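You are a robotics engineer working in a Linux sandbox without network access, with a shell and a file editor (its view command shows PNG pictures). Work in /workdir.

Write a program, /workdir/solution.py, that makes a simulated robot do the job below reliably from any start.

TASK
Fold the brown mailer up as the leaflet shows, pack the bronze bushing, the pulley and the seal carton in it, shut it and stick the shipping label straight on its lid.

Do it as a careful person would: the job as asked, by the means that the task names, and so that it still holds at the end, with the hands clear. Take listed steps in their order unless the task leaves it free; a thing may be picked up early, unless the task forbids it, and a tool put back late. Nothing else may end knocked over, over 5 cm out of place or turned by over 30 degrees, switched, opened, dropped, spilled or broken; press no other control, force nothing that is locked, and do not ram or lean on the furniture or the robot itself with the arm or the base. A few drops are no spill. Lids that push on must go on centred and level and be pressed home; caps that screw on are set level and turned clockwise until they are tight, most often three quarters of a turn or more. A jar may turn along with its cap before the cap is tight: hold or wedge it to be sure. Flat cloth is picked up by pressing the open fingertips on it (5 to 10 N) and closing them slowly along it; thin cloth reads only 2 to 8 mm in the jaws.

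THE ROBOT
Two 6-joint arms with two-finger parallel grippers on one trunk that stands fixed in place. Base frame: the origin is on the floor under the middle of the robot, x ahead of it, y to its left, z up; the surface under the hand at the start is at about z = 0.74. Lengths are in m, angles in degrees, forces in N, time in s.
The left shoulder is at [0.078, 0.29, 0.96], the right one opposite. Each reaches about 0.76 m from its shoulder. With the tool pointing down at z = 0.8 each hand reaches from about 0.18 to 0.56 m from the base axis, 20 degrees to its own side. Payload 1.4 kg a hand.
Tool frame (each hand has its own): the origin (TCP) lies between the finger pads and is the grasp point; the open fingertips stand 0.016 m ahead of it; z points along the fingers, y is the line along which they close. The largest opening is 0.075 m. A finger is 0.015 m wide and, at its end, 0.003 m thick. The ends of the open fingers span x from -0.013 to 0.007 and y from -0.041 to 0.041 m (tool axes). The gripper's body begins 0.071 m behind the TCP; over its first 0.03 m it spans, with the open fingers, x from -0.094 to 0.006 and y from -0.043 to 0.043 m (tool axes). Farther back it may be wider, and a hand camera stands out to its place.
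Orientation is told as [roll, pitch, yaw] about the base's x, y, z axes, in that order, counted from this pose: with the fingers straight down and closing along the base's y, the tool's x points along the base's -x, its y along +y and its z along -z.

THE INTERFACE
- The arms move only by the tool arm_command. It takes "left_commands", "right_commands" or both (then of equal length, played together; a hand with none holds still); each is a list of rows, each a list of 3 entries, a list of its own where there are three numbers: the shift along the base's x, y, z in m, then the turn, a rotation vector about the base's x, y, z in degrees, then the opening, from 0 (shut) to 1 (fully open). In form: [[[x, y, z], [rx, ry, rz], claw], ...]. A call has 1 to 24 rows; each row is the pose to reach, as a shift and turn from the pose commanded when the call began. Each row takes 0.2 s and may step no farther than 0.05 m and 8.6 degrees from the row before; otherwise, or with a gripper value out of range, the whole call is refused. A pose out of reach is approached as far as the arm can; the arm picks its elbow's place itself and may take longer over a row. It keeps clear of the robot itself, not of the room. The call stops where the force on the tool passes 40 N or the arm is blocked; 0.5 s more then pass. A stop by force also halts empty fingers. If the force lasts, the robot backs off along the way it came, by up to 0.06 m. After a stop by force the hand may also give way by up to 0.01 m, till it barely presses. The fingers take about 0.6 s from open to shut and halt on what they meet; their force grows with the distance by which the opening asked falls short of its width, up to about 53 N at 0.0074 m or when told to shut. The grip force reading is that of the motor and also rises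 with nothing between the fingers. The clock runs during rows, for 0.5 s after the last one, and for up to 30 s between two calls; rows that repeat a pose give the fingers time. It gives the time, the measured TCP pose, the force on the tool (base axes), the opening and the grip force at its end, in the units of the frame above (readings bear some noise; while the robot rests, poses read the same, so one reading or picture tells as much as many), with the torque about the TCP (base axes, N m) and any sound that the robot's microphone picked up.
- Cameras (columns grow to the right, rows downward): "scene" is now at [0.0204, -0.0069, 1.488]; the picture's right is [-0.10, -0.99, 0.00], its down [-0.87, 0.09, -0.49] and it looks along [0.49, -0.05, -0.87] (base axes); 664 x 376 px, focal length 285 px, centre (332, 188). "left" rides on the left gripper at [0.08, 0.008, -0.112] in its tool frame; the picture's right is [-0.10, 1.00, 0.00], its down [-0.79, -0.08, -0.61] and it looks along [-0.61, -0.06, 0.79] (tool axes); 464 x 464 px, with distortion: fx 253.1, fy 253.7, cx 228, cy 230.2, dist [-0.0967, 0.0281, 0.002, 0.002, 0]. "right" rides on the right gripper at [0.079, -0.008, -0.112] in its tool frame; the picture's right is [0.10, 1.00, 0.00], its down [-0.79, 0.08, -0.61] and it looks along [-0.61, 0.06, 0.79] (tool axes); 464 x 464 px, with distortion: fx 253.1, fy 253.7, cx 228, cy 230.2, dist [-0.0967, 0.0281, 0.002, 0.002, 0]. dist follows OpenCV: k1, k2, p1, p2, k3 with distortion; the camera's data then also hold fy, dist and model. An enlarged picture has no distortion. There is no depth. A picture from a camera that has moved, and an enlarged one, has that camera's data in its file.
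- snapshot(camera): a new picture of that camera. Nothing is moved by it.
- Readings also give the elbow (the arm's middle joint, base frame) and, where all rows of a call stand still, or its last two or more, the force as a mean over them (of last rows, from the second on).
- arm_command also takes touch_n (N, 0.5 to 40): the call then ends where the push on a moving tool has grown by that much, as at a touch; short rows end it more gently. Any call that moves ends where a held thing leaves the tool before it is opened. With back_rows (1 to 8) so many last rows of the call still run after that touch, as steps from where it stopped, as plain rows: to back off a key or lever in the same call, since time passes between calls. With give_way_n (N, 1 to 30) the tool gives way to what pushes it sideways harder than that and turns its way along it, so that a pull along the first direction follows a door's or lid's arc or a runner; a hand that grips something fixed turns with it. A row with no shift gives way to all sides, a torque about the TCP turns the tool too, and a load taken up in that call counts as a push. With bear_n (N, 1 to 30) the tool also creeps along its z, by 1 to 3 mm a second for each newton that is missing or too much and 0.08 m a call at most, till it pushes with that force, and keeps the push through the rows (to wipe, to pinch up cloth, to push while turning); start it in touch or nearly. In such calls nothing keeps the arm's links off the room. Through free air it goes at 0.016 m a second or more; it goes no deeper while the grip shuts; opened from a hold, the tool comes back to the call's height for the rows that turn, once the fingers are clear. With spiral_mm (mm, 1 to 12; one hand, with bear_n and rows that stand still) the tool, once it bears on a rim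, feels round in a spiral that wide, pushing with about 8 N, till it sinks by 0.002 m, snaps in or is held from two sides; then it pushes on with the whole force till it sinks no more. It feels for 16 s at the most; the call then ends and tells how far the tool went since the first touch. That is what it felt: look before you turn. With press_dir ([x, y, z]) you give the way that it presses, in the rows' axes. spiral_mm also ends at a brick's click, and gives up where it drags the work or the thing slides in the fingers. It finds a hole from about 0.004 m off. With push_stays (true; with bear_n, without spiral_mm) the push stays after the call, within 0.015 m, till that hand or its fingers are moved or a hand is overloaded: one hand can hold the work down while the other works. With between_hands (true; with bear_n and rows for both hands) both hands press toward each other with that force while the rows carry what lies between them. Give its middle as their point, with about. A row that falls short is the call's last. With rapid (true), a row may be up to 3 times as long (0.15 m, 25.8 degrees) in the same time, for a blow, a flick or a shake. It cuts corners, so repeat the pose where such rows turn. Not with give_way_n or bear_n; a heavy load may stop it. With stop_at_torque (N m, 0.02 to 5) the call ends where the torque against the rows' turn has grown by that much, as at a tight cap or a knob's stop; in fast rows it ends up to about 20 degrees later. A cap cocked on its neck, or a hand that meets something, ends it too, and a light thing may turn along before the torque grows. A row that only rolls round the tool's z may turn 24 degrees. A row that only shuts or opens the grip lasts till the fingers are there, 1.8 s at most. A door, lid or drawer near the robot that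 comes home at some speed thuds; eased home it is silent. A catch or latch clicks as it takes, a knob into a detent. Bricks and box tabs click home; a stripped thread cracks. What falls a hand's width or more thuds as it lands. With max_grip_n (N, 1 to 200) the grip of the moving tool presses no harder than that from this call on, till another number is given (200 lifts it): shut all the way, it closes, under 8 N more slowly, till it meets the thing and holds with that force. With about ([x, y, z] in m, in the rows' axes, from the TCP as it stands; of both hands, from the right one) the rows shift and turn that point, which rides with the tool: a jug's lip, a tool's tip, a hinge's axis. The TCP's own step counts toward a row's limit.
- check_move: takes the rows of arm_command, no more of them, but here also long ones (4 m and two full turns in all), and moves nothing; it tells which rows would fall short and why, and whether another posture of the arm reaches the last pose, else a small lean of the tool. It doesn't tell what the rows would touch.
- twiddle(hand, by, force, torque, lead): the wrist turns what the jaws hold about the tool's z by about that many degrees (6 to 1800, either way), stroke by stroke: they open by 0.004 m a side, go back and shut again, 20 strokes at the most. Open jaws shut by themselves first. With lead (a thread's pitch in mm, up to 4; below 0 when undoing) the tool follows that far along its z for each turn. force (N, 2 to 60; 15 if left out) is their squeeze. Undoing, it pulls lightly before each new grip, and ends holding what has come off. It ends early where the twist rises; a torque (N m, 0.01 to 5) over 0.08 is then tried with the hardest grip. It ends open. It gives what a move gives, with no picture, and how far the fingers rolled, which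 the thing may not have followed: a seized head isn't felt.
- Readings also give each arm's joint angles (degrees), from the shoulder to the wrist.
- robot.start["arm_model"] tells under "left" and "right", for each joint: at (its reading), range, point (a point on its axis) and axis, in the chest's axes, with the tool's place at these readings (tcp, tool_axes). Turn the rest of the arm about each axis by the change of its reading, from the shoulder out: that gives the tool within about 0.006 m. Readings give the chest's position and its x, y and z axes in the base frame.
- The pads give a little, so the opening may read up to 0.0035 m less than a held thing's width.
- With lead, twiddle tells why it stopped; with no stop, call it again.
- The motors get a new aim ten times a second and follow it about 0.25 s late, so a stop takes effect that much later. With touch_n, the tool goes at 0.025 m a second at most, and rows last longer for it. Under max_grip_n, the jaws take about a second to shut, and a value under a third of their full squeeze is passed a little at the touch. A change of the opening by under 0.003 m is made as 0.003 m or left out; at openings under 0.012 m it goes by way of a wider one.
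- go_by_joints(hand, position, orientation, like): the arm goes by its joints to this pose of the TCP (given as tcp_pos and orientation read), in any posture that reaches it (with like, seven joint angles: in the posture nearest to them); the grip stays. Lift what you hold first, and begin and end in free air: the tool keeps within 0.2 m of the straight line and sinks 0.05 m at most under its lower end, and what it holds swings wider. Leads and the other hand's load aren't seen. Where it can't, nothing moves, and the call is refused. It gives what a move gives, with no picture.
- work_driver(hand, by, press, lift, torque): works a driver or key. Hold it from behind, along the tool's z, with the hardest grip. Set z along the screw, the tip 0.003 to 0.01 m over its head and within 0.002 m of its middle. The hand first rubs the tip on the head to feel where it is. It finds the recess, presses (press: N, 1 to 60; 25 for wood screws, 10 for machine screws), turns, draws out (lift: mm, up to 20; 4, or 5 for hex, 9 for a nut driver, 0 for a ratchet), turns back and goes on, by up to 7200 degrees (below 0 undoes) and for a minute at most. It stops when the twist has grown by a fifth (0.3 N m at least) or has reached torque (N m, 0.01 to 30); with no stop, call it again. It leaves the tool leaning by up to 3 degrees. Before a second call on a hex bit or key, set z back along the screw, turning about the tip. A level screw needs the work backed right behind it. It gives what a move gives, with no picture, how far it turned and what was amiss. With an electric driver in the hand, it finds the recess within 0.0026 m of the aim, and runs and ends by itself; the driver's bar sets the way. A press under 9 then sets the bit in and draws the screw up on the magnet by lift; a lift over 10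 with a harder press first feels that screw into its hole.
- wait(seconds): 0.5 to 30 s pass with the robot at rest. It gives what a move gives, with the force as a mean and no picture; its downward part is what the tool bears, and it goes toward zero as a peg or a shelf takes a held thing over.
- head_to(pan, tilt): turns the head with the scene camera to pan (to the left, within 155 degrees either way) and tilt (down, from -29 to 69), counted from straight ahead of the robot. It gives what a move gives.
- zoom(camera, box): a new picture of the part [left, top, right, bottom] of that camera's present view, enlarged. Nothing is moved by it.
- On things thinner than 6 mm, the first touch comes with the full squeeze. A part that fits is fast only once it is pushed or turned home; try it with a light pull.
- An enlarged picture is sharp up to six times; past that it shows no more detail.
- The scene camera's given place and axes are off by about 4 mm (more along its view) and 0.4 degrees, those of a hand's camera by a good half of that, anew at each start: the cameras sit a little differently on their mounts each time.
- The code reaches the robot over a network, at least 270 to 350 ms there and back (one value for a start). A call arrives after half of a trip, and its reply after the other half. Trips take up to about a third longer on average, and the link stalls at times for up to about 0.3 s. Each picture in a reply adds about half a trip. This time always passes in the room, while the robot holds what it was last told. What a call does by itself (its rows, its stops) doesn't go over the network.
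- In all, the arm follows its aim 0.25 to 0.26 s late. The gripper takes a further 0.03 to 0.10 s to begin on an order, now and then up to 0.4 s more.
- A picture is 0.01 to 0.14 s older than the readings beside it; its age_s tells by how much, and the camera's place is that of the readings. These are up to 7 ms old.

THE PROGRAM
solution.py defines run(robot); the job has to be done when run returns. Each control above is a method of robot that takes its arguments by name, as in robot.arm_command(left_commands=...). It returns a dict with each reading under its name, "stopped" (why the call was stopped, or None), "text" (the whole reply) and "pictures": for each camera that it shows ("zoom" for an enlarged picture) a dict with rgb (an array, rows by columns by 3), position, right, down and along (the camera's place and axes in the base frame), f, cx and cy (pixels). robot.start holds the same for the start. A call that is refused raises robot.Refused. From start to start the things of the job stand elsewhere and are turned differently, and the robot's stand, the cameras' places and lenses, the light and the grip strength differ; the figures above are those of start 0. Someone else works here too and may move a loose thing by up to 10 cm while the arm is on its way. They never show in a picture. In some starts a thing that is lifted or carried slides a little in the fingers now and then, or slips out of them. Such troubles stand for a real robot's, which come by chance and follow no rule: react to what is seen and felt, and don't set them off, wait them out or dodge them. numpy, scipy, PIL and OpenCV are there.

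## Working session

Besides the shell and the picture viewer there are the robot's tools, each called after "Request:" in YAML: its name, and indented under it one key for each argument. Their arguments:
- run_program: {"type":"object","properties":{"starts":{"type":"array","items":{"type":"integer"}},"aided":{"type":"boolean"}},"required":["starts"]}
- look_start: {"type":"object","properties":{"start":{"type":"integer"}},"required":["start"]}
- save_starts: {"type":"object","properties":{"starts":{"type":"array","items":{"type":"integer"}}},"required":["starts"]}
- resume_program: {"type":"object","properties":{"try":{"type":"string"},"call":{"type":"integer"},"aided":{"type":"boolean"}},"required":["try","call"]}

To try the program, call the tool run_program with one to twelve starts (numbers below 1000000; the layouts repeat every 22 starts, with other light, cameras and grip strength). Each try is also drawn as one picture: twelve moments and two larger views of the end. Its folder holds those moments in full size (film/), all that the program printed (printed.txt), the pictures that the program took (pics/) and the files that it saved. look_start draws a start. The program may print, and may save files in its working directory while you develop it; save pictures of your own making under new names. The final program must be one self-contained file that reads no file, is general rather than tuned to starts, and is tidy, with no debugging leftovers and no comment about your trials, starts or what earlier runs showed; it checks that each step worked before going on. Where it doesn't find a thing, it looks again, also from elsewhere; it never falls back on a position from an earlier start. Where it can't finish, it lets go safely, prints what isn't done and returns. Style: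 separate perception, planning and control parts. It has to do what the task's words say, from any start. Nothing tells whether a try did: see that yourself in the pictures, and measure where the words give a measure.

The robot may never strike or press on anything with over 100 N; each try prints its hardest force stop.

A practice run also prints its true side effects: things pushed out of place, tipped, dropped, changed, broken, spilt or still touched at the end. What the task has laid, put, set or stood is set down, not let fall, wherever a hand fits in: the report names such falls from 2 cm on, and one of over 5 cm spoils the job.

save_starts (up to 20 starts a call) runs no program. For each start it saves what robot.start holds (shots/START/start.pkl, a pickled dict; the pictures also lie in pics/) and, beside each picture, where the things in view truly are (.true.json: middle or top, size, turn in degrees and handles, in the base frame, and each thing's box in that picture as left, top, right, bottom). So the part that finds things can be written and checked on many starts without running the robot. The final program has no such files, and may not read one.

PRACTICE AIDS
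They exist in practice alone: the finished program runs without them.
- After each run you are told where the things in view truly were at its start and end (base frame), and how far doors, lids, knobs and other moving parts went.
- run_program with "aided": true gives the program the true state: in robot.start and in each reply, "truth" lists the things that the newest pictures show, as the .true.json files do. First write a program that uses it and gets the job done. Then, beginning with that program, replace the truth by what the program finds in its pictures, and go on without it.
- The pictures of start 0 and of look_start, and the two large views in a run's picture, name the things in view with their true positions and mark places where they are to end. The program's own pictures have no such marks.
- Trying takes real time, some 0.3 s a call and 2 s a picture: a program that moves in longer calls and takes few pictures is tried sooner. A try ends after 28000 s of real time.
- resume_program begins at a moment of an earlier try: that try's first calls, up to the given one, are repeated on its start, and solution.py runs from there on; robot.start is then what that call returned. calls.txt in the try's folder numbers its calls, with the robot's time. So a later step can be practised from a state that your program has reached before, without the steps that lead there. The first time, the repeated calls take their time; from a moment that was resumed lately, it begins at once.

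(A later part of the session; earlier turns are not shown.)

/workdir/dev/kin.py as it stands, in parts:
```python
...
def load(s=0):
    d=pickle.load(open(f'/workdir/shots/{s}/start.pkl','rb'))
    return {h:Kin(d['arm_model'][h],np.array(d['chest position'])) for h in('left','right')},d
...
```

```bash
cd /workdir && cat dev/lab.py dev/steps.py dev/mk.py dev/dry.py dev/out.sh dev/off.py tmp/t1.py
```

```text
import numpy as np, time, pickle, cv2
from scipy.spatial.transform import Rotation as Rot
np.set_printoptions(suppress=True,precision=4,linewidth=220)
R0=np.diag([-1.,1,-1]); D=np.pi/180; HANDS=('left','right')
def rpy(r,p,y): return Rot.from_euler('xyz',[r,p,y],degrees=True).as_matrix()@R0
def rv(v): return cv2.Rodrigues(np.asarray(v,float))[0]
def lg(R): return Rot.from_matrix(R).as_rotvec()
def unit(v): v=np.array(v,float); return v/np.linalg.norm(v)
def rot(axis,deg): return rv(unit(axis)*deg*D)
def frame(z,x):
    z=unit(z); x=np.array(x,float); x=unit(x-z*(x@z)); return np.column_stack([x,np.cross(z,x),z])
_log=open('log.txt','w')
def log(*a): print(*a,file=_log,flush=True)
TIP=np.array([0,0,0.016])
KP=np.array([80,80,80,10,10,10.]); FR=np.array([0.25,1.1,0.7,0.3,0.3,0.3])*D; LAG=np.array([0,0,0,0.3,0.3,0.3])
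class Kin:
    def __init__(s,h):
        y=0.3 if h=='left' else -0.3; m=1 if h=='right' else -1
        s.at=np.radians([0,0,90,90,90,0]); s.rng=np.radians([[-148,173],[-88,118],[2,175],[-88,88],[2,178],[-118,118]])
        s.pt=np.array([[.06,y,.919],[.08,y,.96],[.08,y,1.224],[.325,y,1.284],[.3645,y,1.21],[.325,y,1.1747]])
        s.ax=np.array([[0,0,m],[0,1,0],[0,1,0],[0,1,0],[-m,0,0],[0,0,-m]],float)
        s.tcp=np.array([.281,y,1.0436]); s.R=R0
    def fk(s,q,full=False):
        R=np.eye(3);t=np.zeros(3);P=[];A=[]
        for i in range(6):
            P.append(R@s.pt[i]+t);A.append(R@s.ax[i])
            Ri=rv(s.ax[i]*(q[i]-s.at[i])); t=R@(s.pt[i]-Ri@s.pt[i])+t; R=R@Ri
        p=R@s.tcp+t
        if full: return p,R@s.R,np.array(P),np.array(A)
        return p,R@s.R
    def ik(s,p,R,q0,it=60):
        q=q0.copy()
        for _ in range(it):
            pp,RR,P,A=s.fk(q,True)
            e=np.r_[p-pp,0.2*lg(R@RR.T)]
            if np.linalg.norm(e)<2e-5: break
            J=np.vstack([np.cross(A,pp-P).T,0.2*A.T])
            dq=J.T@np.linalg.solve(J@J.T+2e-5*np.eye(6),e)
            dq*=min(1,0.3/np.abs(dq).max())
            q=np.clip(q+dq,s.rng[:,0]+D,s.rng[:,1]-D)
        return q,np.linalg.norm(e)
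class Arm:
    def __init__(s,h,r):
        s.h=h; s.K=Kin(h); s.off=np.zeros(6); s.read(r); s.resync(); s.g=min(1,r[h+'_gripper_width']/0.075)
    def read(s,r): s.q=np.array(r[s.h+'_joint angles'])[[0,1,3,4,5,6]]*D; s.F=np.array(r[s.h+'_contact_force']); s.Tq=np.array(r[s.h+'_ft_torque']); s.w=r[s.h+'_gripper_width']
    def resync(s): s.qc=s.q.copy(); s.qd=s.q.copy(); s.dirn=np.zeros(6); s.f=np.zeros(3); s.trim=np.zeros(6)
    def tip(s,q=None):
        p,R=s.K.fk((s.q if q is None else q)+s.off); return p+R@TIP,R
    def goal(s): return s.tip(s.qd)
    def plan(s,wps,v=0.02,w=5):
        """wps: (tip, R, grip, force). Returns rows (qd,qc,g,f,dirn)"""
        rows=[]; p0,Ra=s.goal(); g0=s.g; f0=s.f; qd=s.qd; dirn=s.dirn
        for p,R,g,f in wps:
            p=p0 if p is None else np.array(p,float); R=Ra if R is None else R; g=g0 if g is None else g; f=np.zeros(3) if f is None else np.array(f,float); dr=lg(R@Ra.T)
            n=max(1,int(np.ceil(max(np.linalg.norm(p-p0)/v,np.linalg.norm(dr)/(w*D),np.linalg.norm(f-f0)/3)-1e-6)))
            for k in range(1,n+1):
                a=k/n; pp=p0+(p-p0)*a; RR=rv(dr*a)@Ra; ff=f0+(f-f0)*a
                q,e=s.K.ik(pp-RR@TIP,RR,qd+s.off)
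                if e>1e-3: raise ValueError(f'{s.h} cannot reach {pp} {np.round(q/D)} {e}')
                _,_,P,A=s.K.fk(q,True); q=q-s.off
                dirn=np.clip(dirn+(q-qd)/(0.25*D),-1,1)
                rows.append((q,q+dirn*FR+np.cross(A,pp-P)@ff/KP+s.trim,g,ff,dirn)); qd=q
            p0,Ra,g0,f0=p,R,g,f
        return rows
class Lab:
    dry=False
    def __init__(s,robot):
        s.r=robot; s.rec=[]; s.truth={}; s.n=0
        s.A={h:Arm(h,robot.start) for h in HANDS}; s.scene=robot.start.get('pictures',{}).get('scene'); s.take(robot.start); s.n=0; s.marks={}
    def take(s,r):
        s.n+=1
        if 'left_tcp_pos' in r:
            s.last=r
            for a in s.A.values(): a.read(r)
        for t in r.get('truth',[]) or []: s.truth[t['name'].replace('brown mailer ','')]=t
        s.now={t['name'].replace('brown mailer ',''):t['now'] for t in r.get('truth',[]) or [] if 'now' in t}
        return r
    def play(s,P,hold=0,**kw):
        n=max(len(v) for v in P.values())+hold
        for h in P: P[h]=P[h]+[P[h][-1]]*(n-len(P[h]))
        for i in range(0,n,24):
            a={}
            for h,v in P.items():
                A=s.A[h]; p0,Ra=A.K.fk(A.qc); a[h+'_commands']=[]
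                for row in v[i:i+24]:
                    p,R=A.K.fk(row[1]); a[h+'_commands'].append([(p-p0).tolist(),(lg(R@Ra.T)/D).tolist(),float(row[2])])
            r=s.take(s.r.arm_command(**a,**kw))
            for h,v in P.items():
                A=s.A[h]; A.qd,A.qc,A.g,A.f,A.dirn=v[min(i+23,n-1)]
            ex={k:v for k,v in r.items() if not any(k.startswith(x) for x in('left_','right_','chest','head','truth','pict','text','time','left joints','right joints')) and v is not None}
            if ex: log('   EXTRA',ex)
            if r['stopped'] or any('reach' in k for k in r):
                for h in P: s.A[h].resync()
                raise RuntimeError('stopped')
            s.mark(str(s.n),False)
        return r
    def go(s,h,wps,v=0.02,w=5,hold=0,**kw): return s.play({h:s.A[h].plan(wps,v,w)},hold,**kw)
    def move(s,h,p=None,R=None,g=None,f=None,**kw): return s.go(h,[(p,R,g,f)],**kw)
    def settle(s,h,n=1):
        A=s.A[h]
        for _ in range(n):
            e=A.qd-A.q; dirn=np.where(np.abs(e)>0.15*D,np.sign(e),A.dirn)
            qc=np.where(dirn==A.dirn,A.qc+np.where(np.abs(e)>0.1*D,0.7*e,0),A.qd+0.9*dirn*FR)
            s.play({h:[(A.qd,qc,A.g,A.f,dirn)]},hold=2)
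    def wait(s,t): return s.take(s.r.wait(seconds=t))
    def show(s,h,tag=''):
        A=s.A[h]; p,R=A.tip(); pg,Rg=A.goal(); c,B=s.box() if 'brown mailer' in s.truth else (np.zeros(3),np.eye(3))
        log(tag,h[0],'tip',np.round(1000*B.T@(p-c),1),'lag',np.round(1000*B.T@(pg-p),1),'F',np.round(B.T@A.F,1),'w',A.w)
    def ang(s,tag=''):
        m=s.truth['brown mailer']; log('  #%d'%s.n,tag,m['centre'],m['yaw'],m['tilt'],{''.join(w[0] for w in k.split()):round(v) for k,v in sorted(s.now.items()) if abs(v)>1})
    def keep(s,cam,pic,r): s.rec.append(dict(cam=cam,pic=pic,off={h:s.A[h].off for h in HANDS},read={k:v for k,v in s.last.items() if k not in('pictures','text','truth')},truth=r.get('truth'))); return pic
    def snap(s,cam):
        r=s.take(s.r.snapshot(camera=cam)); pic=r['pictures'][cam]
        if cam=='scene': s.scene=pic
        return s.keep(cam,pic,r)
    def look(s,p,half=0.15):
        c=s.scene; d=np.array(p)-c['position']; z=d@c['along']
        u=c['cx']+c['f']*d@c['right']/z; v=c['cy']+c['f']*d@c['down']/z
        hh=min(c['f']*half/z,186); hw=hh*664/376
        u=np.clip(u,hw,664-hw); v=np.clip(v,hh,376-hh)
        r=s.take(s.r.zoom(camera='scene',box=[int(u-hw),int(v-hh),int(u+hw),int(v+hh)])); return s.keep('zoom',r['pictures']['zoom'],r)
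    def hz(s,h,pt,half=40):
        c=np.array([0.08,0.008*(1 if h=='left' else -1),-0.112]); m=1 if h=='left' else -1
        d=np.array(pt)-c; z=d@[-0.61,-0.06*m,0.79]; u=228+253*d@[-0.1*m,1,0]/z; v=230+253*d@[-0.79,-0.08*m,-0.61]/z
        r=s.take(s.r.zoom(camera=h,box=[int(u-half),int(v-half),int(u+half),int(v+half)])); return s.keep('hz'+h,r['pictures']['zoom'],r)
    def box(s):
        m=s.truth['brown mailer']; return np.array(m['centre'][:2]+[0.74]),rot([0,0,1],m['yaw'])
    def mark(s,name,say=True):
        sc={k:v for k,v in s.scene.items() if k!='rgb'}
        s.marks[name]=pickle.dumps(dict(A={h:{k:v for k,v in s.A[h].__dict__.items() if k!='K'} for h in HANDS},scene=sc,truth=s.truth,n=s.n))
        if say: log('MARK',name,'call',s.n)
    def restore(s,blob):
        d=pickle.loads(blob); s.scene=d['scene']; s.truth=d['truth']; s.n=d['n']
        for h in HANDS: s.A[h].__dict__.update(d['A'][h])
    def save(s): pickle.dump(s.rec,open('rec.pkl','wb')); pickle.dump(s.marks,open('marks.pkl','wb'))
def run(robot):
    if 'left_tcp_pos' not in robot.start: robot.start.update(pickle.load(open('/workdir/shots/0/start.pkl','rb')))
    L=Lab(robot)
    if 'RESUME' in globals(): L.restore(RESUME)
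    try: exp(L)
    except Exception:
        import traceback; log(traceback.format_exc()); L.look([0.42,0,0.78],0.22)
    finally: L.save()
Z=np.array([0,0,1.])
class Bx:
    def __init__(s,L): s.c,s.B=L.box(); s.yaw=np.degrees(np.arctan2(s.B[1,0],s.B[0,0]))
    def W(s,x,y,z): return s.c+s.B@[x/1e3,y/1e3,z/1e3]
    def V(s,*v): return s.B@np.array(v,float)
    def R(s,b,cam): return frame(-s.V(*b),s.V(*cam))
def fing(p,R,w,side):
    "tip centre when the finger on the given side has its pad tip at p"
    y=R[:,1]*np.sign(R[:,1]@side); return p-y*w/2
sn=lambda a:np.sin(a*D)
cs=lambda a:np.cos(a*D)
def base(h): return np.array([0.06,0.3 if h=='left' else -0.3,0.74])
def home_wp(h,g=0):
    s=1 if h=='left' else -1
    return (np.array([0.33,0.27*s,0.95]),R0,g,None)
def home(L,*hs): L.play({h:L.A[h].plan([home_wp(h)],v=0.04,w=8) for h in hs})
def press(L,h,p,N,R=None):
    L.go(h,[(p-Z*0.002,R,None,None),(p,None,None,[0,0,-N])],v=0.005,hold=1)
def release(L,h,d=0.05,g=None):
    A=L.A[h]; p,R=A.goal(); L.go(h,[(p,None,g,None),(p-R[:,2]*d,None,None,None)],v=0.02)
def drag(L,h,Y,c1,yaw1,N=7):
    b=Bx(L); p0=b.W(0,Y,2.8); dy=(yaw1-b.yaw+180)%360-180
    p1=np.r_[c1,0.7428]+rot(Z,yaw1)@[0,Y/1e3,0]
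    cam=base(h)-(p0+p1)/2; cam[2]=0
    Ra=frame(-Z,rot(Z,-dy/2)@cam)
    L.move(h,p0+Z*0.06,Ra,1,v=0.04,w=8); L.move(h,p0+Z*0.01,hold=1); press(L,h,p0,N); L.show(h,'drag')
    L.move(h,p1,rot(Z,dy)@Ra,f=[0,0,-N],v=0.008,w=4,hold=2); L.show(h); release(L,h); L.ang('dragged')
def pinch_lift(L,h,hinge,out,length,cam,ang=28,pitch=0,grip=12,N=22,w0=None):
    "hinge (X,Y) mm, out: unit (x,y) toward the free edge"
    b=Bx(L); o=b.V(*out,0); ax=np.cross(o,Z); cam=b.V(*cam)
    w0=w0 or min(0.075,(length+16)/1e3); gap=(w0-length/1e3)/2
    p=b.W(*hinge,2.8)-o*gap
    Rb=frame(-Z,cam); Rb=Rb@rot([0,1,0],-pitch)
    at=lambda a,w,p:(fing(p,rot(ax,a)@Rb,w,-o),rot(ax,a)@Rb)
    L.move(h,*at(-3,w0,p+Z*0.05),g=w0/0.075,v=0.04,w=8); L.move(h,*at(-3,w0,p+Z*0.008),hold=2); L.settle(h)
    press(L,h,at(-3,w0,p)[0],N); L.show(h,'pl')
    L.move(h,g=0.3,f=[0,0,-N],hold=6,max_grip_n=grip); w=L.A[h].w if not L.dry else length/1e3+gap; p=p+o*(w0-w)/2; log('   w',w)
    L.move(h,*at(ang,w,p),f=[0,0,-N],v=0.008,w=5); L.ang('lifted'); log('   w',L.A[h].w)
    L.move(h,g=min(1,w0/0.075+0.1),f=[0,0,-N],hold=1,max_grip_n=200)
    L.move(h,*at(5,w,p+Z*0.05)); L.ang('rest')
import sys,glob,pickle
s=open('/workdir/dev/lab.py').read()+open('/workdir/dev/steps.py').read()+open(sys.argv[1]).read()
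if len(sys.argv)>2:
    d=glob.glob('/workdir/runs/%s_*'%sys.argv[2])[0]; b=pickle.load(open(d+'/marks.pkl','rb'))[sys.argv[3]]
    s+='\nRESUME='+repr(b)+'\n'; print(d.split('/')[-1],'call',pickle.loads(b)['n'])
open('/workdir/solution.py','w').write(s)
import sys,os,glob,pickle
sys.path.insert(0,'/workdir/dev'); import geo
src=open('/workdir/dev/lab.py').read()+open('/workdir/dev/steps.py').read()+open(sys.argv[1]).read()
os.chdir('/workdir/tmp'); G={}; exec(src.replace("if e>1e-3: raise ValueError(","if e>1e-3: bad("),G); globals().update({k:v for k,v in G.items() if not k.startswith('__')})
G['log']=lambda *a:None
st=dict(n=0)
def bad(m): st['bad']=m
G['bad']=bad
class Fake:
    start=pickle.load(open('/workdir/shots/8/start.pkl','rb'))
class Dry(Lab):
    dry=True
    def play(s,P,hold=0,**kw):
        n=max(len(v) for v in P.values()); dm=(9,);zm=(9,);jm=(999,)
        for i in range(n):
            for h,v in P.items():
                A=s.A[h]; A.qd,A.qc,A.g,A.f,A.dirn=v[min(i,len(v)-1)]; A.q=A.qd; A.w=A.g*0.075
                m=np.minimum(A.qc-A.K.rng[:,0],A.K.rng[:,1]-A.qc)/D; jm=min(jm,(round(m.min()),h[0],int(m.argmin())+1))
            S={h:geo.spheres(A.K,A.qc,A.w) for h,A in s.A.items()}; d=geo.dist(S['left'],S['right']); dm=min(dm,(d[0],int(d[1]),int(d[2])))
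            for h in P:
                A=s.A[h]; T=geo.spheres(A.K,A.qd+A.off,A.w); z=T[:,2]-T[:,3]-0.74; z[[32,33,34,42,43,44]]=9; zm=min(zm,(z.min(),h[0],int(z.argmin())))
        import traceback; fr=[f for f in traceback.extract_stack() if f.filename=='<string>' and f.name not in('go','move','settle')][-1]
        bad_=st.pop('bad','')
        if dm[0]<0.03 or zm[0]<0.006 or jm[0]<5 or bad_ or '-v' in sys.argv: print(fr.name,src.split('\n')[fr.lineno-1].strip()[:50],'| arms',round(dm[0]*1e3),dm[1:],'table',round(zm[0]*1e3),zm[1:],'joint',jm,bad_)
    def look(s,*a,**k): pass
    hz=snap=wait=ang=show=mark=look
    def settle(s,*a,**k): pass
L=Dry(Fake()); L.truth={'brown mailer':dict(centre=[0.4,0.042,0.741],yaw=-87,tilt=0)}
a=[x for x in sys.argv[2:] if x!='-v']
if a: L.restore(pickle.load(open(glob.glob('/workdir/runs/%s_*'%a[0])[0]+'/marks.pkl','rb'))[a[1]])
d0=G['drag']
def drag(L,h,Y,c1,yaw1,**k): d0(L,h,Y,c1,yaw1,**k); L.truth['brown mailer']=dict(centre=list(c1)+[0.741],yaw=yaw1,tilt=0)
G['drag']=drag
G['exp'](L); print('dry done')
#!/bin/bash
d=$(ls -d /workdir/runs/* | sort -t/ -k4 -n | tail -1); sed 's/  */ /g' $d/log.txt | cut -c1-${W:-260}; [ -n "$1" ] && python3 /workdir/dev/mont.py "$@"; date
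"offline helpers"
import sys,os,glob,pickle,time
sys.path.insert(0,'/workdir/dev'); import mont
for f in sorted(glob.glob('/workdir/src/*.py')): exec(compile(open(f).read(),f,'exec'))
np.set_printoptions(suppress=True,precision=2,linewidth=200)
def oldview(r):
    name={'zoom':'scene','hzleft':'left','hzright':'right'}.get(r['cam'],r['cam']); R=r['read']
    return View(name,r['pic'],{h:np.array(R[h+'_joint angles'])[[0,1,3,4,5,6]]*DEG for h in HANDS},{h:R[h+'_gripper_width'] for h in HANDS})
def draw(b,v,state=None,im=None,col=(0,255,0),k=1):
    im=cv2.resize(v.picture['rgb'][:,:,::-1],None,fx=k,fy=k,interpolation=cv2.INTER_CUBIC) if im is None else im
    o=Outline(b.mailer(state),b.camera(v,state)[0],b.robot_balls(v,state))
    for u in o.pixels: cv2.circle(im,tuple(np.round(((u+.5)*k-.5)*16).astype(int).tolist()),16,col,-1,cv2.LINE_AA,4)
    return im
exec(open('/workdir/dev/off.py').read())
for run in sys.argv[1:]:
    rec=pickle.load(open('/workdir/runs/%s/rec.pkl'%run,'rb')); b=Belief(); v=oldview(rec[0]); t=time.time()
    s,c,yaw=search_flat_blank(b,v); print(s,c,yaw,time.time()-t); b.expect_place(.01,3,c,yaw)
    b.mean,b.cov,m=fit_edges(b,[v]); print(b.mean[:2]*1e3,b.mean[5]/DEG,match_share(m)); ims=[draw(b,v)]; out=[]
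    for r in rec[1:]:
        v=oldview(r)
        if v.name=='scene': continue
        h=v.name; q=v.joints[h]; p0=CHAINS[h].tip(q+b.joint_errors(h,q))[0]; t=time.time()
        st=align_hand_view(b,v); b.mean,b.cov,m=fit_edges(b,[v],st,(5,3,2))
        p1=CHAINS[h].tip(q+b.joint_errors(h,q))[0]; out.append('%s%.1f/%.2f'%(h[0],np.linalg.norm(p1-p0)*1e3,match_share(m))); ims.append(draw(b,v))
    print(' '.join(out),time.time()-t); print(b.mean[:2]*1e3,b.mean[5]/DEG,[t['centre']+[t['yaw']] for t in rec[0]['truth'] if t['name']=='brown mailer'],b.mean[SCENE_MOUNT]/([DEG]*3+[MM]*3))
    for h in HANDS: print(b.mean[OFFSETS[h]]/DEG,b.mean[FLEX[h]]/DEG,b.mean[HAND_MOUNT[h]]/([DEG]*3+[MM]*3))
mont.mont([ims[i] for i in (0,1,2,23,24,25)],3,464)
```

View /workdir/start0/pics/000_scene.png

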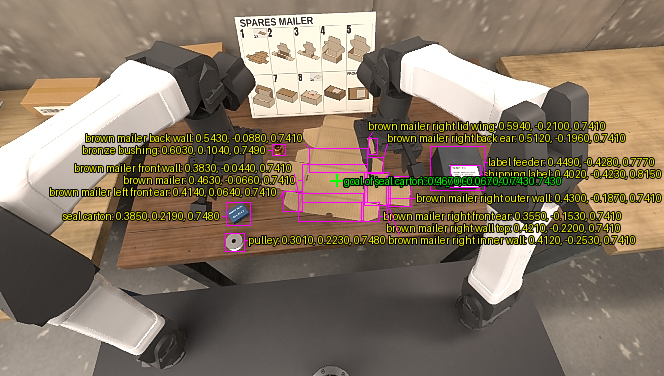

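View /workdir/tmp/a.png

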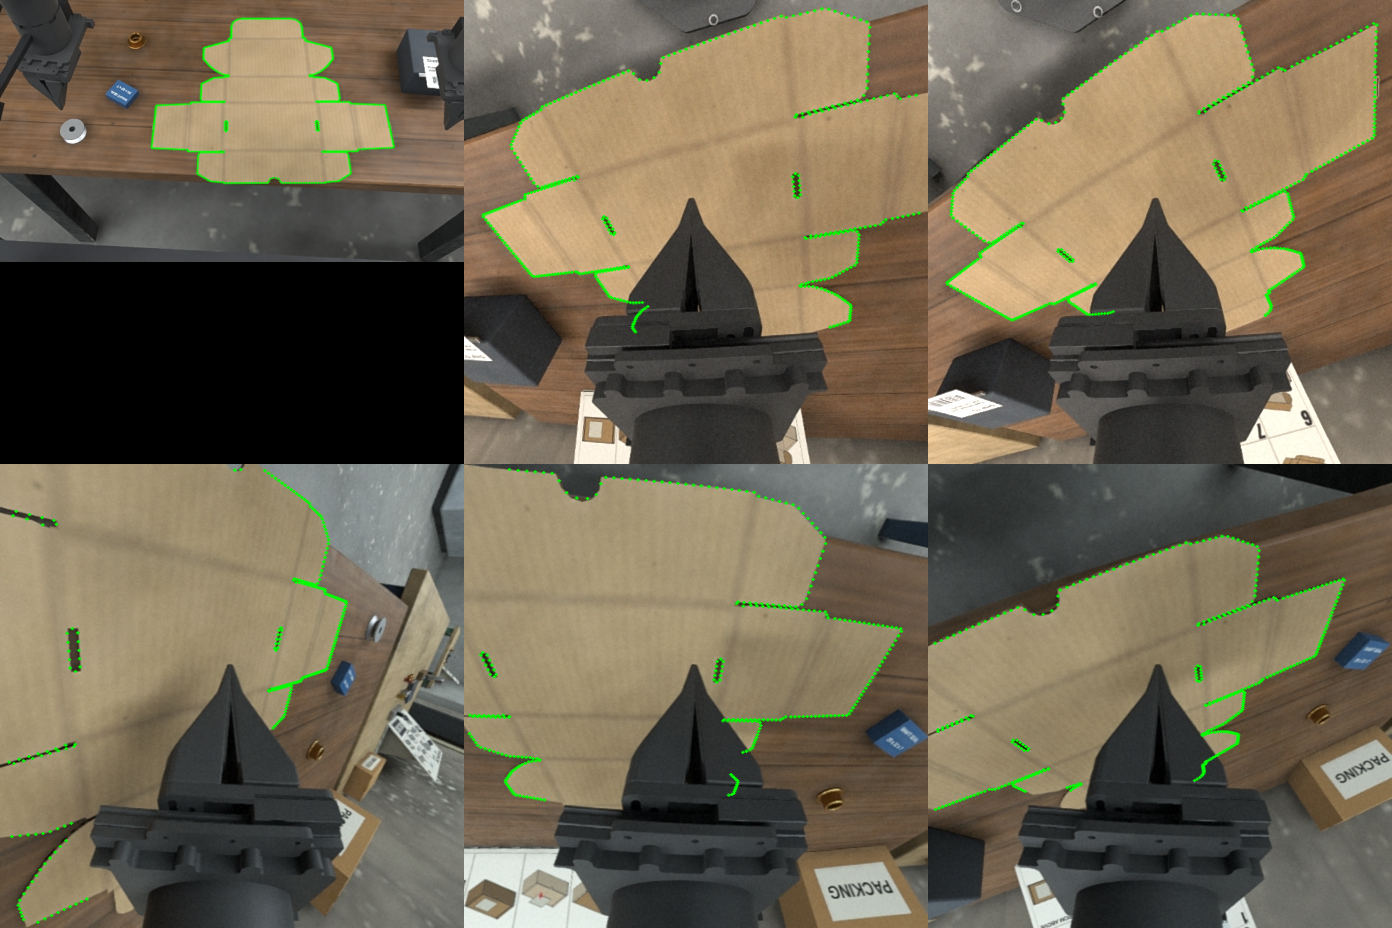

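```bash
cd /workdir && python3 tmp/t1.py 022_start8 022_start13 022_start14; cat tmp/cal_022_start13.txt | tail -30; cat dev/cal3.py; cat dev/e10.py
```

```text
0.8327060341835022 [0.4  0.04] -87 0.4914865493774414
[395.62  40.61] -86.6915914890172 0.9904942965779467
l15.4/0.95 l5.3/0.99 l0.9/0.91 l2.8/1.00 l1.0/0.95 l0.2/0.97 l0.9/0.97 l0.9/0.99 l0.2/0.88 l1.0/0.94 l0.3/0.95 l0.2/0.91 l0.2/0.96 l0.1/0.94 l0.1/1.00 l0.1/0.94 l0.3/0.88 0.298994779586792
[409.5   39.92] -87.22135460783124 [[0.4, 0.042, 0.741, -87.0]] [-0.19  0.04 -0.49 13.27  3.34 -0.82]
[ 0.6  -1.63  0.03 -2.99  0.58 -2.29] [0.08 0.12 0.08 0.49 0.41 0.3 ] [-0.4  -0.09  0.1   0.2  -3.25  0.29]
[0. 0. 0. 0. 0. 0.] [0.08 0.08 0.08 0.3  0.3  0.3 ] [0. 0. 0. 0. 0. 0.]
0.789435088634491 [ 0.48 -0.02] -102 0.482407808303833
[475.65 -21.05] -102.86977062292783 0.9904942965779467
l12.6/0.90 l7.6/0.95 l0.4/0.88 l2.3/0.95 l0.6/0.96 l0.7/0.97 l0.8/0.97 l1.0/0.98 l0.6/0.97 l1.2/0.99 l0.2/0.95 l0.4/0.99 l0.3/0.97 l0.3/0.94 l0.1/0.88 l0.1/0.97 l0.2/0.96 l0.1/0.98 l0.0/0.96 l0.1/0.93 l0.1/0.97 l0.2/0.90 r17.7/0.97 r7.0/0.95 r3.3/0.98 r5.2/0.98 r0.3/0.89 r0.2/0.92 r0.4/0.94 r0.7/0.94 r0.1/0.96 r0.3/0.98 r0.2/0.95 r0.1/0.98 r0.1/0.95 r1.4/0.91 r0.6/0.93 r0.7/0.97 0.2925283908843994
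[473.77  -1.75] -100.25526607704278 [[0.472, -0.017, 0.741, -102.0]] [-0.    0.39  2.54 -2.46  0.33  8.34]
[-2.41 -0.29 -0.56  2.9   0.4  -0.45] [0.08 0.04 0.06 0.3  0.45 0.3 ] [-0.15 -0.03  0.05  0.74 -1.62  2.27]
[ 2.33 -2.54  1.09 -5.    0.63  0.05] [0.08 0.12 0.15 0.31 0.37 0.3 ] [-0.07  0.08 -0.02 -0.74  1.3   1.1 ]
0.7907911539077759 [ 0.44 -0.04] -87 0.4815335273742676
[428.38 -43.9 ] -86.79206795953881 0.9904942965779467
l12.3/0.91 l1.5/0.97 l7.1/0.97 l1.2/0.81 l1.3/0.74 l0.9/0.87 l0.4/0.93 l1.5/0.91 l1.4/0.95 l0.5/0.95 l0.3/0.76 l0.2/0.80 l0.1/0.92 l0.1/0.96 l0.6/0.92 l0.3/0.98 l0.3/0.96 l0.1/0.73 l0.1/0.97 l0.1/0.96 l0.1/0.93 l0.1/0.90 r12.8/0.88 r2.6/0.89 r1.0/0.92 r1.8/0.72 r0.1/0.98 r2.3/0.83 r0.5/0.97 r0.4/0.92 r0.4/0.86 r0.1/0.92 r0.5/0.96 r0.1/0.84 r1.4/0.95 r0.1/0.95 r0.1/0.94 r0.4/0.78 r0.8/0.94 r0.1/0.91 r0.1/0.96 r0.1/0.90 r0.1/0.86 r0.1/0.96 0.3333582878112793
[432.04 -30.95] -85.89896666612732 [[0.425, -0.04, 0.741, -87.0]] [-0.06  0.81  0.91  5.17  6.14  5.32]
[-0.55 -1.45  0.26 -0.42  1.96 -3.29] [0.08 0.11 0.   0.31 0.33 0.3 ] [-0.1   0.14  0.01  2.68  0.52 -3.92]
[ 1.34 -1.47  0.34 -2.75  0.94  1.38] [ 0.08  0.1  -0.02  0.39  0.23  0.3 ] [ 0.17  0.24  0.02  1.8  -0.14  0.08]
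left [  30.   46.   82.   45.   88. -109.] rot [1.97 2.18 0.2 ] tool [ 2.92 -0.37 -0.23] dp [ 1.05  9.96 -3.74] 159 0.22
left [ 55.  67.  56.  65. 135. -21.] rot [2.6  1.56 0.35] tool [0.72 2.31 1.86] dp [7.9  9.63 0.64] 278 0.24
left [ 47.  64.  52.  61. 106. -80.] rot [2.8  1.5  0.14] tool [2.78 1.34 0.76] dp [ 3.31 10.69 -2.76] 51 0.14
left [ 47.  44.  87.  42. 120. -53.] rot [ 2.58  1.97 -0.05] tool [2.03 1.87 1.71] dp [ 3.85  8.73 -1.29] 281 0.24
left [25. 45. 86. 30. 74. 31.] rot [1.98 2.4  0.13] tool [-2.18  2.1  -0.71] dp [-0.05  4.64 -4.13] 207 0.22
left [20. 46. 81. 43. 61. 75.] rot [1.74 2.51 0.08] tool [-2.74 -0.07 -1.36] dp [ 1.69  2.04 -2.97] 222 0.25
left [ 36.  50.  69.  59.  88. -42.] rot [2.05 2.12 0.45] tool [ 1.62  2.44 -0.55] dp [ 1.2  10.76 -0.86] 219 0.24
left [32. 39. 93. 30. 71. 68.] rot [2.31 2.21 0.46] tool [-2.99  0.26 -1.21] dp [ 4.14  6.27 -5.04] 250 0.24
left [38. 63. 47. 71. 89. 41.] rot [2.27 2.08 0.45] tool [-2.39  1.93 -0.53] dp [ 2.57  8.4  -1.16] 236 0.24
left [37. 59. 54. 67. 83. 43.] rot [ 2.39  1.98 -0.07] tool [-2.57  1.71 -0.32] dp [ 1.23  6.2  -1.27] 243 0.25
left [44. 53. 61. 66. 94. -2.] rot [2.32 1.82 0.41] tool [-0.32  2.96 -0.2 ] dp [ 2.76  9.88 -0.05] 230 0.24
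left [ 30.  44. 111. -18.  82. 101.] rot [2.25 2.5  0.61] tool [-3.04 -1.5  -0.41] dp [  7.1    5.63 -10.23] 154 0.23
left [ 44.  62.  54.  67. 110.  28.] rot [2.29 1.88 0.41] tool [-1.66  2.42  0.61] dp [ 3.24  8.89 -0.57] 201 0.23
left [ 38.  56.  59.  57. 104.   8.] rot [2.26 2.13 0.21] tool [-0.91  2.92  0.59] dp [ 0.27  8.28 -2.21] 208 0.24
right [ 19.  47.  79.  50.  66. 111.] rot [ 0.98 -4.44  0.32] tool [-3.89  0.97 -2.15] dp [-0.95  3.07  3.7 ] 172 0.25
right [ 40.  54.  65.  65. 105.  52.] rot [ 2.61 -3.46  0.47] tool [-3.19 -2.89  0.68] dp [-1.97 10.41 -1.75] 272 0.25
right [13. 67. 59. 59. 40. 88.] rot [ 0.51 -4.37  0.66] tool [-2.34 -0.65 -3.73] dp [-4.44  3.96 -1.92] 219 0.24
right [ 26.  37. 111.   2.  69.  92.] rot [ 1.41 -4.22  0.17] tool [-3.99 -0.23 -1.98] dp [-2.58  3.87 10.23] 259 0.25
right [40. 51. 68. 58. 91. 58.] rot [ 2.41 -3.54  0.4 ] tool [-3.4  -2.62 -0.35] dp [-1.92 10.    0.71] 263 0.24
right [ 33.  63.  51.  67.  91. -90.] rot [ 1.9  -3.8   0.61] tool [ 4.23  0.46 -0.54] dp [-1.57  9.58  1.  ] 132 0.22
right [ 26.  59.  57.  65.  82. -80.] rot [ 1.2 -4.3  0.7] tool [ 4.32  0.07 -1.32] dp [-0.4   7.11  1.41] 150 0.24
right [ 16.  35. 121.  -4.  48.  60.] rot [ 0.84 -4.49  0.13] tool [-2.56 -1.87 -3.29] dp [-3.59  2.11  7.52] 239 0.24
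right [36. 50. 72. 52. 86. -9.] rot [ 2.09 -3.66  0.42] tool [ 1.   -4.05 -0.72] dp [-0.9   9.35  0.52] 116 0.18
right [30. 50. 80. 40. 70. 73.] rot [ 1.61 -4.16  0.66] tool [-3.59 -1.62 -2.2 ] dp [-2.89  7.78  3.07] 214 0.24
right [32. 54. 66. 56. 88. 51.] rot [ 1.92 -3.92  0.31] tool [-3.11 -3.05 -0.45] dp [-0.01  7.17  0.6 ] 243 0.25
right [26. 48. 89. 25. 68. 73.] rot [ 1.44 -4.22  0.6 ] tool [-3.55 -1.48 -2.34] dp [-2.95  6.56  5.54] 215 0.24
right [27. 54. 67. 48. 88. 99.] rot [ 1.64 -4.04  0.41] tool [-4.32  0.41 -0.65] dp [-0.11  5.46  6.19] 182 0.24
right [34. 69. 36. 74. 72. 97.] rot [ 1.68 -3.54  0.21] tool [-3.66 -0.08 -1.39] dp [ 5.62  5.47 -4.26] 291 0.25
right [ 42.  46.  80.  49. 101.  85.] rot [ 2.62 -3.44  0.39] tool [-4.25 -0.75  0.38] dp [-1.87  9.85  3.35] 280 0.24
right [ 35.  41. 103.   3.  83. 110.] rot [ 1.87 -3.95  0.5 ] tool [-4.06  1.07 -1.31] dp [-5.73  7.37 12.14] 239 0.19
import sys,os;sys.path.insert(0,'/workdir/dev');os.chdir('/workdir/tmp')
from lab import *
np.set_printoptions(suppress=True,precision=2,linewidth=220)
K={h:Kin(h) for h in HANDS}
def sk(v): return np.array([[0,-v[2],v[1]],[v[2],0,-v[0]],[-v[1],v[0],0]])
def tau(pp,RR,P,Ax):
    ms=[(1,(P[1]+P[2])/2,1.3),(2,(P[2]+P[3])/2,1.0),(3,P[4],0.45),(4,P[5],0.35),(5,pp-0.09*RR[:,2]-0.04*RR[:,0],0.7)]
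    return np.array([sum(Ax[j]@np.cross(c-P[j],[0,0,-9.81*m]) for i,c,m in ms if i>=j) for j in range(6)])
for run in sys.argv[1:]:
  out=pickle.load(open('/workdir/tmp/cal_%s.pkl'%run,'rb'))
  for h in HANDS:
    o=[x for x in out if x[0]==h and x[6]<0.5 and x[5]>80]
    if len(o)<10: continue
    for use in ('jb','jcb','jcgb','jcgpb','jcgpsb'):
        A=[];b=[]
        for _,q,p,R,x,n,e in o:
            q=q*D; pp,RR,P,Ax=K[h].fk(q,True); t=tau(pp,RR,P,Ax)
            J=np.vstack([Ax.T,np.cross(Ax,pp-P).T]); cols=[J*2]
            if 'c' in use: cols.append(np.vstack([R,-sk(-R@[0.08,0,-0.112])@R])*0.3); cols.append(np.vstack([0*R,R])*0.15)
            if 'g' in use: cols.append((J*t)[:,1:5]*0.3)
            if 'p' in use: cols.append((J*np.tanh(t/0.05))[:,3:5]*0.3)
            if 's' in use: cols.append(J*(q-K[h].at)*0.3)
            cols.append(np.c_[np.r_[0,0,1,np.cross([0,0,1],p-[.43,0,0])]*.3,np.eye(6)[:,3:5]*0.02])
            W=np.array([0.2]*3+[1]*3)[:,None]
            A.append(W*np.hstack(cols)); b.append(W[:,0]*x)
        A=np.vstack(A);b=np.concatenate(b); s=np.linalg.solve(A.T@A+(0.0007/0.02)**2*np.eye(A.shape[1]),A.T@b); r=(b-A@s).reshape(-1,6)
        print(run[-2:],h[0],len(o),use,'res deg',np.degrees(r[:,:3].std(0)/0.2),'mm',1000*r[:,3:].std(0))
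        if use in('jcgpb',): print('    off',s[:6]*2/D,'cam',s[6:9]*.3/D,s[9:12]*150,'g',s[12:16]*.3/D,'p',s[16:18]*.3/D,s[18:]*[.3/D,20,20])
def exp(L):
    home(L,'left','right'); L.look([0.42,0.03,0.74],0.25); b=Bx(L); rng=np.random.default_rng(1)
    for h,s in(('left',1),('right',-1)):
        A=L.A[h]; n=0
        while n<22:
            az=rng.uniform(-180,180); el=rng.uniform(30,90); bk=np.array([cs(el)*cs(az),cs(el)*sn(az),sn(el)])
            R=frame(-bk,rng.normal(size=3)); look=R@[-0.61,0,0.79]
            if look[2]>-0.6: continue
            tgt=b.W(rng.uniform(-60,60),rng.uniform(-30,80),0); p=tgt-look*rng.uniform(0.17,0.26)-R@[0.08,0,-0.128]
            if p[2]<0.78 or s*p[1]<-0.08 or (p[2]<0.86 and p[1]<-0.1): continue
            q,e=A.K.ik(p-R@TIP,R,A.qd)
            if e>1e-3 or (np.minimum(q-A.K.rng[:,0],A.K.rng[:,1]-q)<6*D).any(): continue
            try: P=A.plan([(A.goal()[0]+Z*0.04,None,0,None),(p+Z*0.04,R,0,None),(p,R,0,None)],v=0.035,w=7)
            except ValueError: continue
            o=L.A['left' if h=='right' else 'right']
            S=[spheres(A.K,r[0],0) for r in P]
            if min(dist(x,spheres(o.K,o.q,0))[0] for x in S)<0.05 or min((x[:,2]-x[:,3]).min() for x in S)<0.775: continue
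            L.play({h:P},hold=3); L.snap(h); n+=1
        L.move(h,A.goal()[0]+Z*0.05); home(L,h)
import numpy as np
def _hand():
    S=[]
    for x in np.arange(-85,0,16):
        for y in (-33,-11,11,33): S.append((x,y,-78,14))
    for z in (-100,-125,-150,-175): S.append((-44,0,z,31))
    for x in (10,30,50): S.append((x,0,-120,10))
    S.append((80,0,-118,20))
    return np.array(S,float)/1e3
HAND=_hand()
FING=np.array([(1.5,1.5,12,4),(0,4,0,7),(-12,5,-8,6),(0,7,-20,8),(-25,7,-20,7),(0,11,-42,10),(-25,11,-42,10),(-48,11,-42,10),(-70,13,-56,10),(-88,13,-58,8)],float)/1e3
def spheres(K,q,w):
    p,R,P,A=K.fk(q,True)
    F=[np.c_[FING[:,0],s*(FING[:,1]+w/2),FING[:,2:]] for s in(1,-1)]
    H=np.vstack([HAND]+F); S=[np.c_[H[:,:3]@R.T+p,H[:,3]]]
    seg=lambda a,b,r,n:np.c_[np.linspace(a,b,n),np.full(n,r)]
    S+=[seg(P[1],P[2],.045,6),seg(P[2],P[3],.042,8),seg(P[3],P[4],.036,3),seg(P[4],P[4]+A[4]*(P[5]-P[4])@A[4],.034,3)]
    return np.vstack(S)
def dist(a,b): 
    d=np.linalg.norm(a[:,None,:3]-b[None,:,:3],axis=2)-a[:,3:]-b[:,3]; i,j=np.unravel_index(d.argmin(),d.shape); return d[i,j],i,j
```

```bash
cd /workdir && ls runs runs/022_start13 pics; cat shots/13/pics/*scene*.true.json | head -c 2500; python3 - <<'E'
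import pickle
s=pickle.load(open('/workdir/shots/13/start.pkl','rb'))
print(s.keys()); print(s['arm_model'])
E
```

```text
pics:

runs:
003_start5
004_start0
005_start0
006_start8
007_start8
008_start8
009_start8
010_start8
011_start8
012_start8
013_start8
014_start8
015_start8
016_start8
017_start8
018_start8
019_start8
020_start8
021_start8
022_start13
022_start14
022_start8

runs/022_start13:
calls.txt
film
film.png
log.txt
marks.pkl
pics
printed.txt
rec.pkl
solution.py
{"time_s": 0.0, "things": [{"name": "brown mailer", "centre": [0.472, -0.017, 0.741], "size": [0.186, 0.103, 0.003], "yaw": -102.0, "tilt": 0, "foot_top_z": [0.74, 0.743], "box": [328, 235, 386, 276]}, {"name": "bronze bushing", "centre": [0.622, 0.335, 0.749], "size": [0.039, 0.039, 0.018], "yaw": 112.0, "tilt": 0, "foot_top_z": [0.74, 0.758], "box": [272, 207, 281, 216]}, {"name": "brown mailer inside", "top": [0.476, -0.018, 0.743], "size": [0.142, 0.076], "yaw": -102.0}, {"name": "pulley", "centre": [0.439, 0.241, 0.748], "size": [0.042, 0.042, 0.017], "yaw": 146.0, "tilt": 0, "foot_top_z": [0.74, 0.757], "box": [279, 246, 292, 259]}, {"name": "seal carton", "centre": [0.596, 0.231, 0.748], "size": [0.05, 0.04, 0.017], "yaw": -82.0, "tilt": 0, "foot_top_z": [0.74, 0.757], "box": [292, 213, 305, 224]}, {"name": "shipping label", "centre": [0.499, -0.423, 0.815], "size": [0.076, 0.07, 0.0], "yaw": -94.0, "tilt": 0, "foot_top_z": [0.815, 0.816], "box": [468, 240, 498, 263]}, {"name": "label feeder", "centre": [0.547, -0.426, 0.777], "size": [0.12, 0.118, 0.075], "yaw": -94.0, "tilt": 0, "foot_top_z": [0.74, 0.815], "box": [451, 223, 501, 266]}, {"name": "brown mailer right inner wall", "centre": [0.43, -0.206, 0.741], "handles": [[0.425, -0.229, 0.741]], "moves": "turns", "axis": [-0.98, 0.22, 0.0],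 "pivot": [0.437, -0.176, 0.741], "now": -0.0, "shut_open": [90.0, 0.0], "box": [401, 257, 422, 288]}, {"name": "brown mailer right wall top", "centre": [0.438, -0.173, 0.741], "moves": "turns", "axis": [-0.98, 0.22, 0.0], "pivot": [0.438, -0.17, 0.741], "now": -0.0, "shut_open": [90.0, 0.0], "box": [399, 256, 405, 282]}, {"name": "brown mailer right front ear", "centre": [0.368, -0.109, 0.741], "handles": [[0.368, -0.126, 0.741]], "moves": "turns", "axis": [-0.98, 0.22, 0.0], "pivot": [0.371, -0.087, 0.741], "now": -0.0, "shut_open": [90.0, 0.0], "box": [375, 276, 392, 295]}, {"name": "brown mailer right outer wall", "centre": [0.445, -0.139, 0.741], "moves": "turns", "axis": [-0.98, 0.22, 0.0], "pivot": [0.452, -0.108, 0.741], "now": -0.0, "shut_open": [90.0, 0.0], "box": [380, 250, 404, 283]}]}dict_keys(['stopped', 'text', 'time_s', 'left_tcp_pos', 'left_orientation', 'left_contact_force', 'left_ft_torque', 'left_gripper_width', 'left_gripper_force', 'left_joint angles', 'left_elbow', 'right_tcp_pos', 'right_orientation', 'right_contact_force', 'right_ft_torque', 'right_gripper_width', 'right_gripper_force', 'right_joint angles', 'right_elbow', 'chest position', 'chest axes', 'head pan, tilt', 'pictures', 'arm_model'])
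{'left': {'at': [-37.95, 5.57, 0.0, 90.16, 84.13, 90.31, -37.25], 'range': [[-148.0, 173.0], [-88.0, 118.0], [0.0, 0.0], [2.0, 175.0], [-88.0, 88.0], [2.0, 178.0], [-118.0, 118.0]], 'point': [[0.06, 0.3, -0.0409], [0.0758, 0.3123, 0.0], [0.0758, 0.3123, 0.0], [0.096, 0.328, 0.2628], [0.2929, 0.4816, 0.298], [0.3242, 0.5061, 0.2241], [0.293, 0.482, 0.1887]], 'axis': [[0.0, 0.0, -1.0], [-0.615, 0.7885, 0.0], [0.0, 0.0, 0.0], [-0.615, 0.7885, 0.0], [-0.615, 0.7885, 0.0], [0.7885, 0.615, 0.0025], [0.0014, -0.0058, 1.0]], 'slides': [False, False, False, False, False, False, False], 'tcp': [0.2488, 0.4822, 0.0578], 'tool_axes': [[-0.9999, -0.0123, 0.0013], [-0.0123, 0.9999, 0.0059], [-0.0014, 0.0058, -1.0]]}, 'right': {'at': [-28.58, 5.44, 0.0, 97.44, 77.24, 90.5, -27.88], 'range': [[-148.0, 173.0], [-88.0, 118.0], [0.0, 0.0], [2.0, 175.0], [-88.0, 88.0], [2.0, 178.0], [-118.0, 118.0]], 'point': [[0.06, -0.3, -0.0409], [0.0776, -0.3095, 0.0], [0.0776, -0.3095, 0.0], [0.0996, -0.3215, 0.2628], [0.321, -0.4422, 0.2667], [0.3556, -0.461, 0.1926], [0.3207, -0.4424, 0.1574]], 'axis': [[0.0, 0.0, 1.0], [0.4784, 0.8781, 0.0], [0.0, 0.0, 0.0], [0.4784, 0.8781, 0.0], [0.4784, 0.8781, 0.0], [-0.8781, 0.4784, 0.0021], [-0.0061, -0.0067, -1.0]], 'slides': [False, False, False, False, False, False, False], 'tcp': [0.2759, -0.4427, 0.0267], 'tool_axes': [[-0.9999, 0.0122, 0.006], [0.0122, 0.9999, -0.0067], [-0.0061, -0.0067, -1.0]]}}
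```

```bash
cd /workdir && cat dev/lay.py dev/mont.py; python3 dev/lay.py; ls -la tmp/*.png
```

```text
import sys,json,glob,pickle;sys.path.insert(0,'/workdir/dev')
from model import *
import mont
ims=[]
S=420
for st in range(22):
    T_={}
    for f in glob.glob(f'/workdir/shots/{st}/pics/*.true.json'):
        d=json.load(open(f))
        for t in (d if isinstance(d,list) else d['things']): T_[t['name']]=t
    c=pickle.load(open(f'/workdir/shots/{st}/start.pkl','rb'))['pictures']['scene']
    H,Wd=int(.85*S),int(1.25*S)
    v,u=np.mgrid[:H,:Wd]; P=np.stack([.95-v/S,.65-u/S,np.full(u.shape,.74)],-1)
    uv=proj(c,P.reshape(-1,3)).reshape(H,Wd,2).astype(np.float32)
    im=cv2.remap(c['rgb'][:,:,::-1],uv[...,0],uv[...,1],cv2.INTER_LINEAR).copy()
    px=lambda p:np.round(np.c_[(.65-p[:,1])*S,(.95-p[:,0])*S]).astype(np.int32)
    def R2(a): a=np.radians(a); return np.array([[np.cos(a),-np.sin(a)],[np.sin(a),np.cos(a)]])
    m=T_['brown mailer']
    for p in PAN.values(): cv2.polylines(im,[px(p['poly']@R2(m['yaw']).T+m['centre'][:2])],True,(0,255,0),1)
    for n in('bronze bushing','pulley','seal carton'):
        if n in T_: cv2.circle(im,px(np.array([T_[n]['centre']]))[0].tolist(),10,(255,255,0),2)
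    l=T_.get('shipping label')
    if l:
        q=np.array([[-1,-1],[1,-1],[1,1],[-1,1]])*.06+[0,.047]
        cv2.polylines(im,[px(q@R2(l['yaw']).T+l['centre'][:2])],True,(0,0,255),2)
    cv2.drawMarker(im,px(np.array([[.4,0]]))[0].tolist(),(255,255,255),0,10)
    cv2.putText(im,str(st),(5,30),0,1,(0,255,255),2); ims.append(im)
    print(st,m['centre'][:2],m['yaw'],l and (l['centre'][:2],l['yaw']))
mont.mont(ims,5,380)
import sys,pickle,cv2,numpy as np,glob
def lastrun(): return sorted(glob.glob('/workdir/runs/*'),key=lambda s:int(s.split('/')[-1].split('_')[0]))[-1]
def mont(ims,cols=2,w=664,out='/workdir/tmp/a.png'):
    ims=[cv2.resize(i,(w,int(i.shape[0]*w/i.shape[1])),interpolation=cv2.INTER_AREA) if i.shape[1]>w else i for i in ims]
    rows=[]
    for k in range(0,len(ims),cols):
        r=ims[k:k+cols]; H=max(i.shape[0] for i in r)
        r=np.hstack([np.pad(i,((0,H-i.shape[0]),(0,0),(0,0))) for i in r]); rows.append(r)
    W=max(r.shape[1] for r in rows)
    cv2.imwrite(out,np.vstack([np.pad(r,((0,0),(0,W-r.shape[1]),(0,0))) for r in rows]))
if __name__=='__main__':
    a=sys.argv[1:]; cols=int(a[0]); w=int(a[1]); run=lastrun()
    if len(a)>3: run=glob.glob('/workdir/runs/%s_*'%a[3])[0]
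    fs=sorted(f for f in glob.glob(run+'/pics/*.png') if not f.split('/')[-1].startswith('000'))
    idx=eval('list(np.r_[%s])'%a[2]) if len(a)>2 and a[2]!='all' else range(len(fs))
    ims=[]
    for i in idx:
        if i>=len(fs): continue
        im=cv2.imread(fs[i]); cv2.putText(im,str(i),(5,30),0,1,(0,255,255),2); ims.append(im)
    print(run,len(fs)); mont(ims,cols,w)
0 [0.463, -0.066] -105.0 ([0.402, -0.423], -96.0)
1 [0.532, 0.1] 131.0 ([0.575, -0.277], -113.0)
2 [0.478, 0.126] -74.0 ([0.601, -0.25], -85.0)
3 [0.338, -0.002] -105.0 ([0.408, -0.379], -92.0)
4 [0.361, 0.098] -127.0 ([0.507, -0.196], -69.0)
5 [0.353, 0.16] -91.0 ([0.375, -0.267], -94.0)
6 [0.545, 0.021] 80.0 ([0.448, -0.389], -59.0)
7 [0.376, -0.055] -75.0 ([0.365, -0.341], -98.0)
8 [0.4, 0.042] -87.0 ([0.414, -0.281], -88.0)
9 [0.39, -0.023] -106.0 ([0.584, -0.354], -116.0)
10 [0.492, 0.094] -76.0 None
11 [0.482, 0.039] 132.0 ([0.448, -0.339], -124.0)
12 [0.36, -0.035] 145.0 ([0.379, -0.43], -58.0)
13 [0.472, -0.017] -102.0 ([0.499, -0.423], -94.0)
14 [0.425, -0.04] -87.0 ([0.513, -0.358], -93.0)
15 [0.461, 0.135] -95.0 ([0.412, -0.253], -114.0)
16 [0.431, 0.008] -136.0 ([0.607, -0.302], -93.0)
17 [0.355, 0.072] -90.0 ([0.571, -0.268], -58.0)
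18 [0.447, 0.017] -79.0 ([0.589, -0.223], -109.0)
19 [0.489, 0.12] 126.0 ([0.601, -0.137], -124.0)
20 [0.454, -0.016] -51.0 ([0.477, -0.384], -94.0)
21 [0.494, -0.153] 26.0 ([0.389, -0.375], -84.0)
-rw-r--r-- 1 agent agent 3237053 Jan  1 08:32 tmp/a.png
-rw-r--r-- 1 agent agent 2315546 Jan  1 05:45 tmp/m0.png
-rw-r--r-- 1 agent agent 2272376 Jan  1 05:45 tmp/m12.png
-rw-r--r-- 1 agent agent 1551641 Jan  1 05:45 tmp/m18.png
-rw-r--r-- 1 agent agent 2243803 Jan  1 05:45 tmp/m6.png
-rw-r--r-- 1 agent agent 1603080 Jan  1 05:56 tmp/rect.png
```

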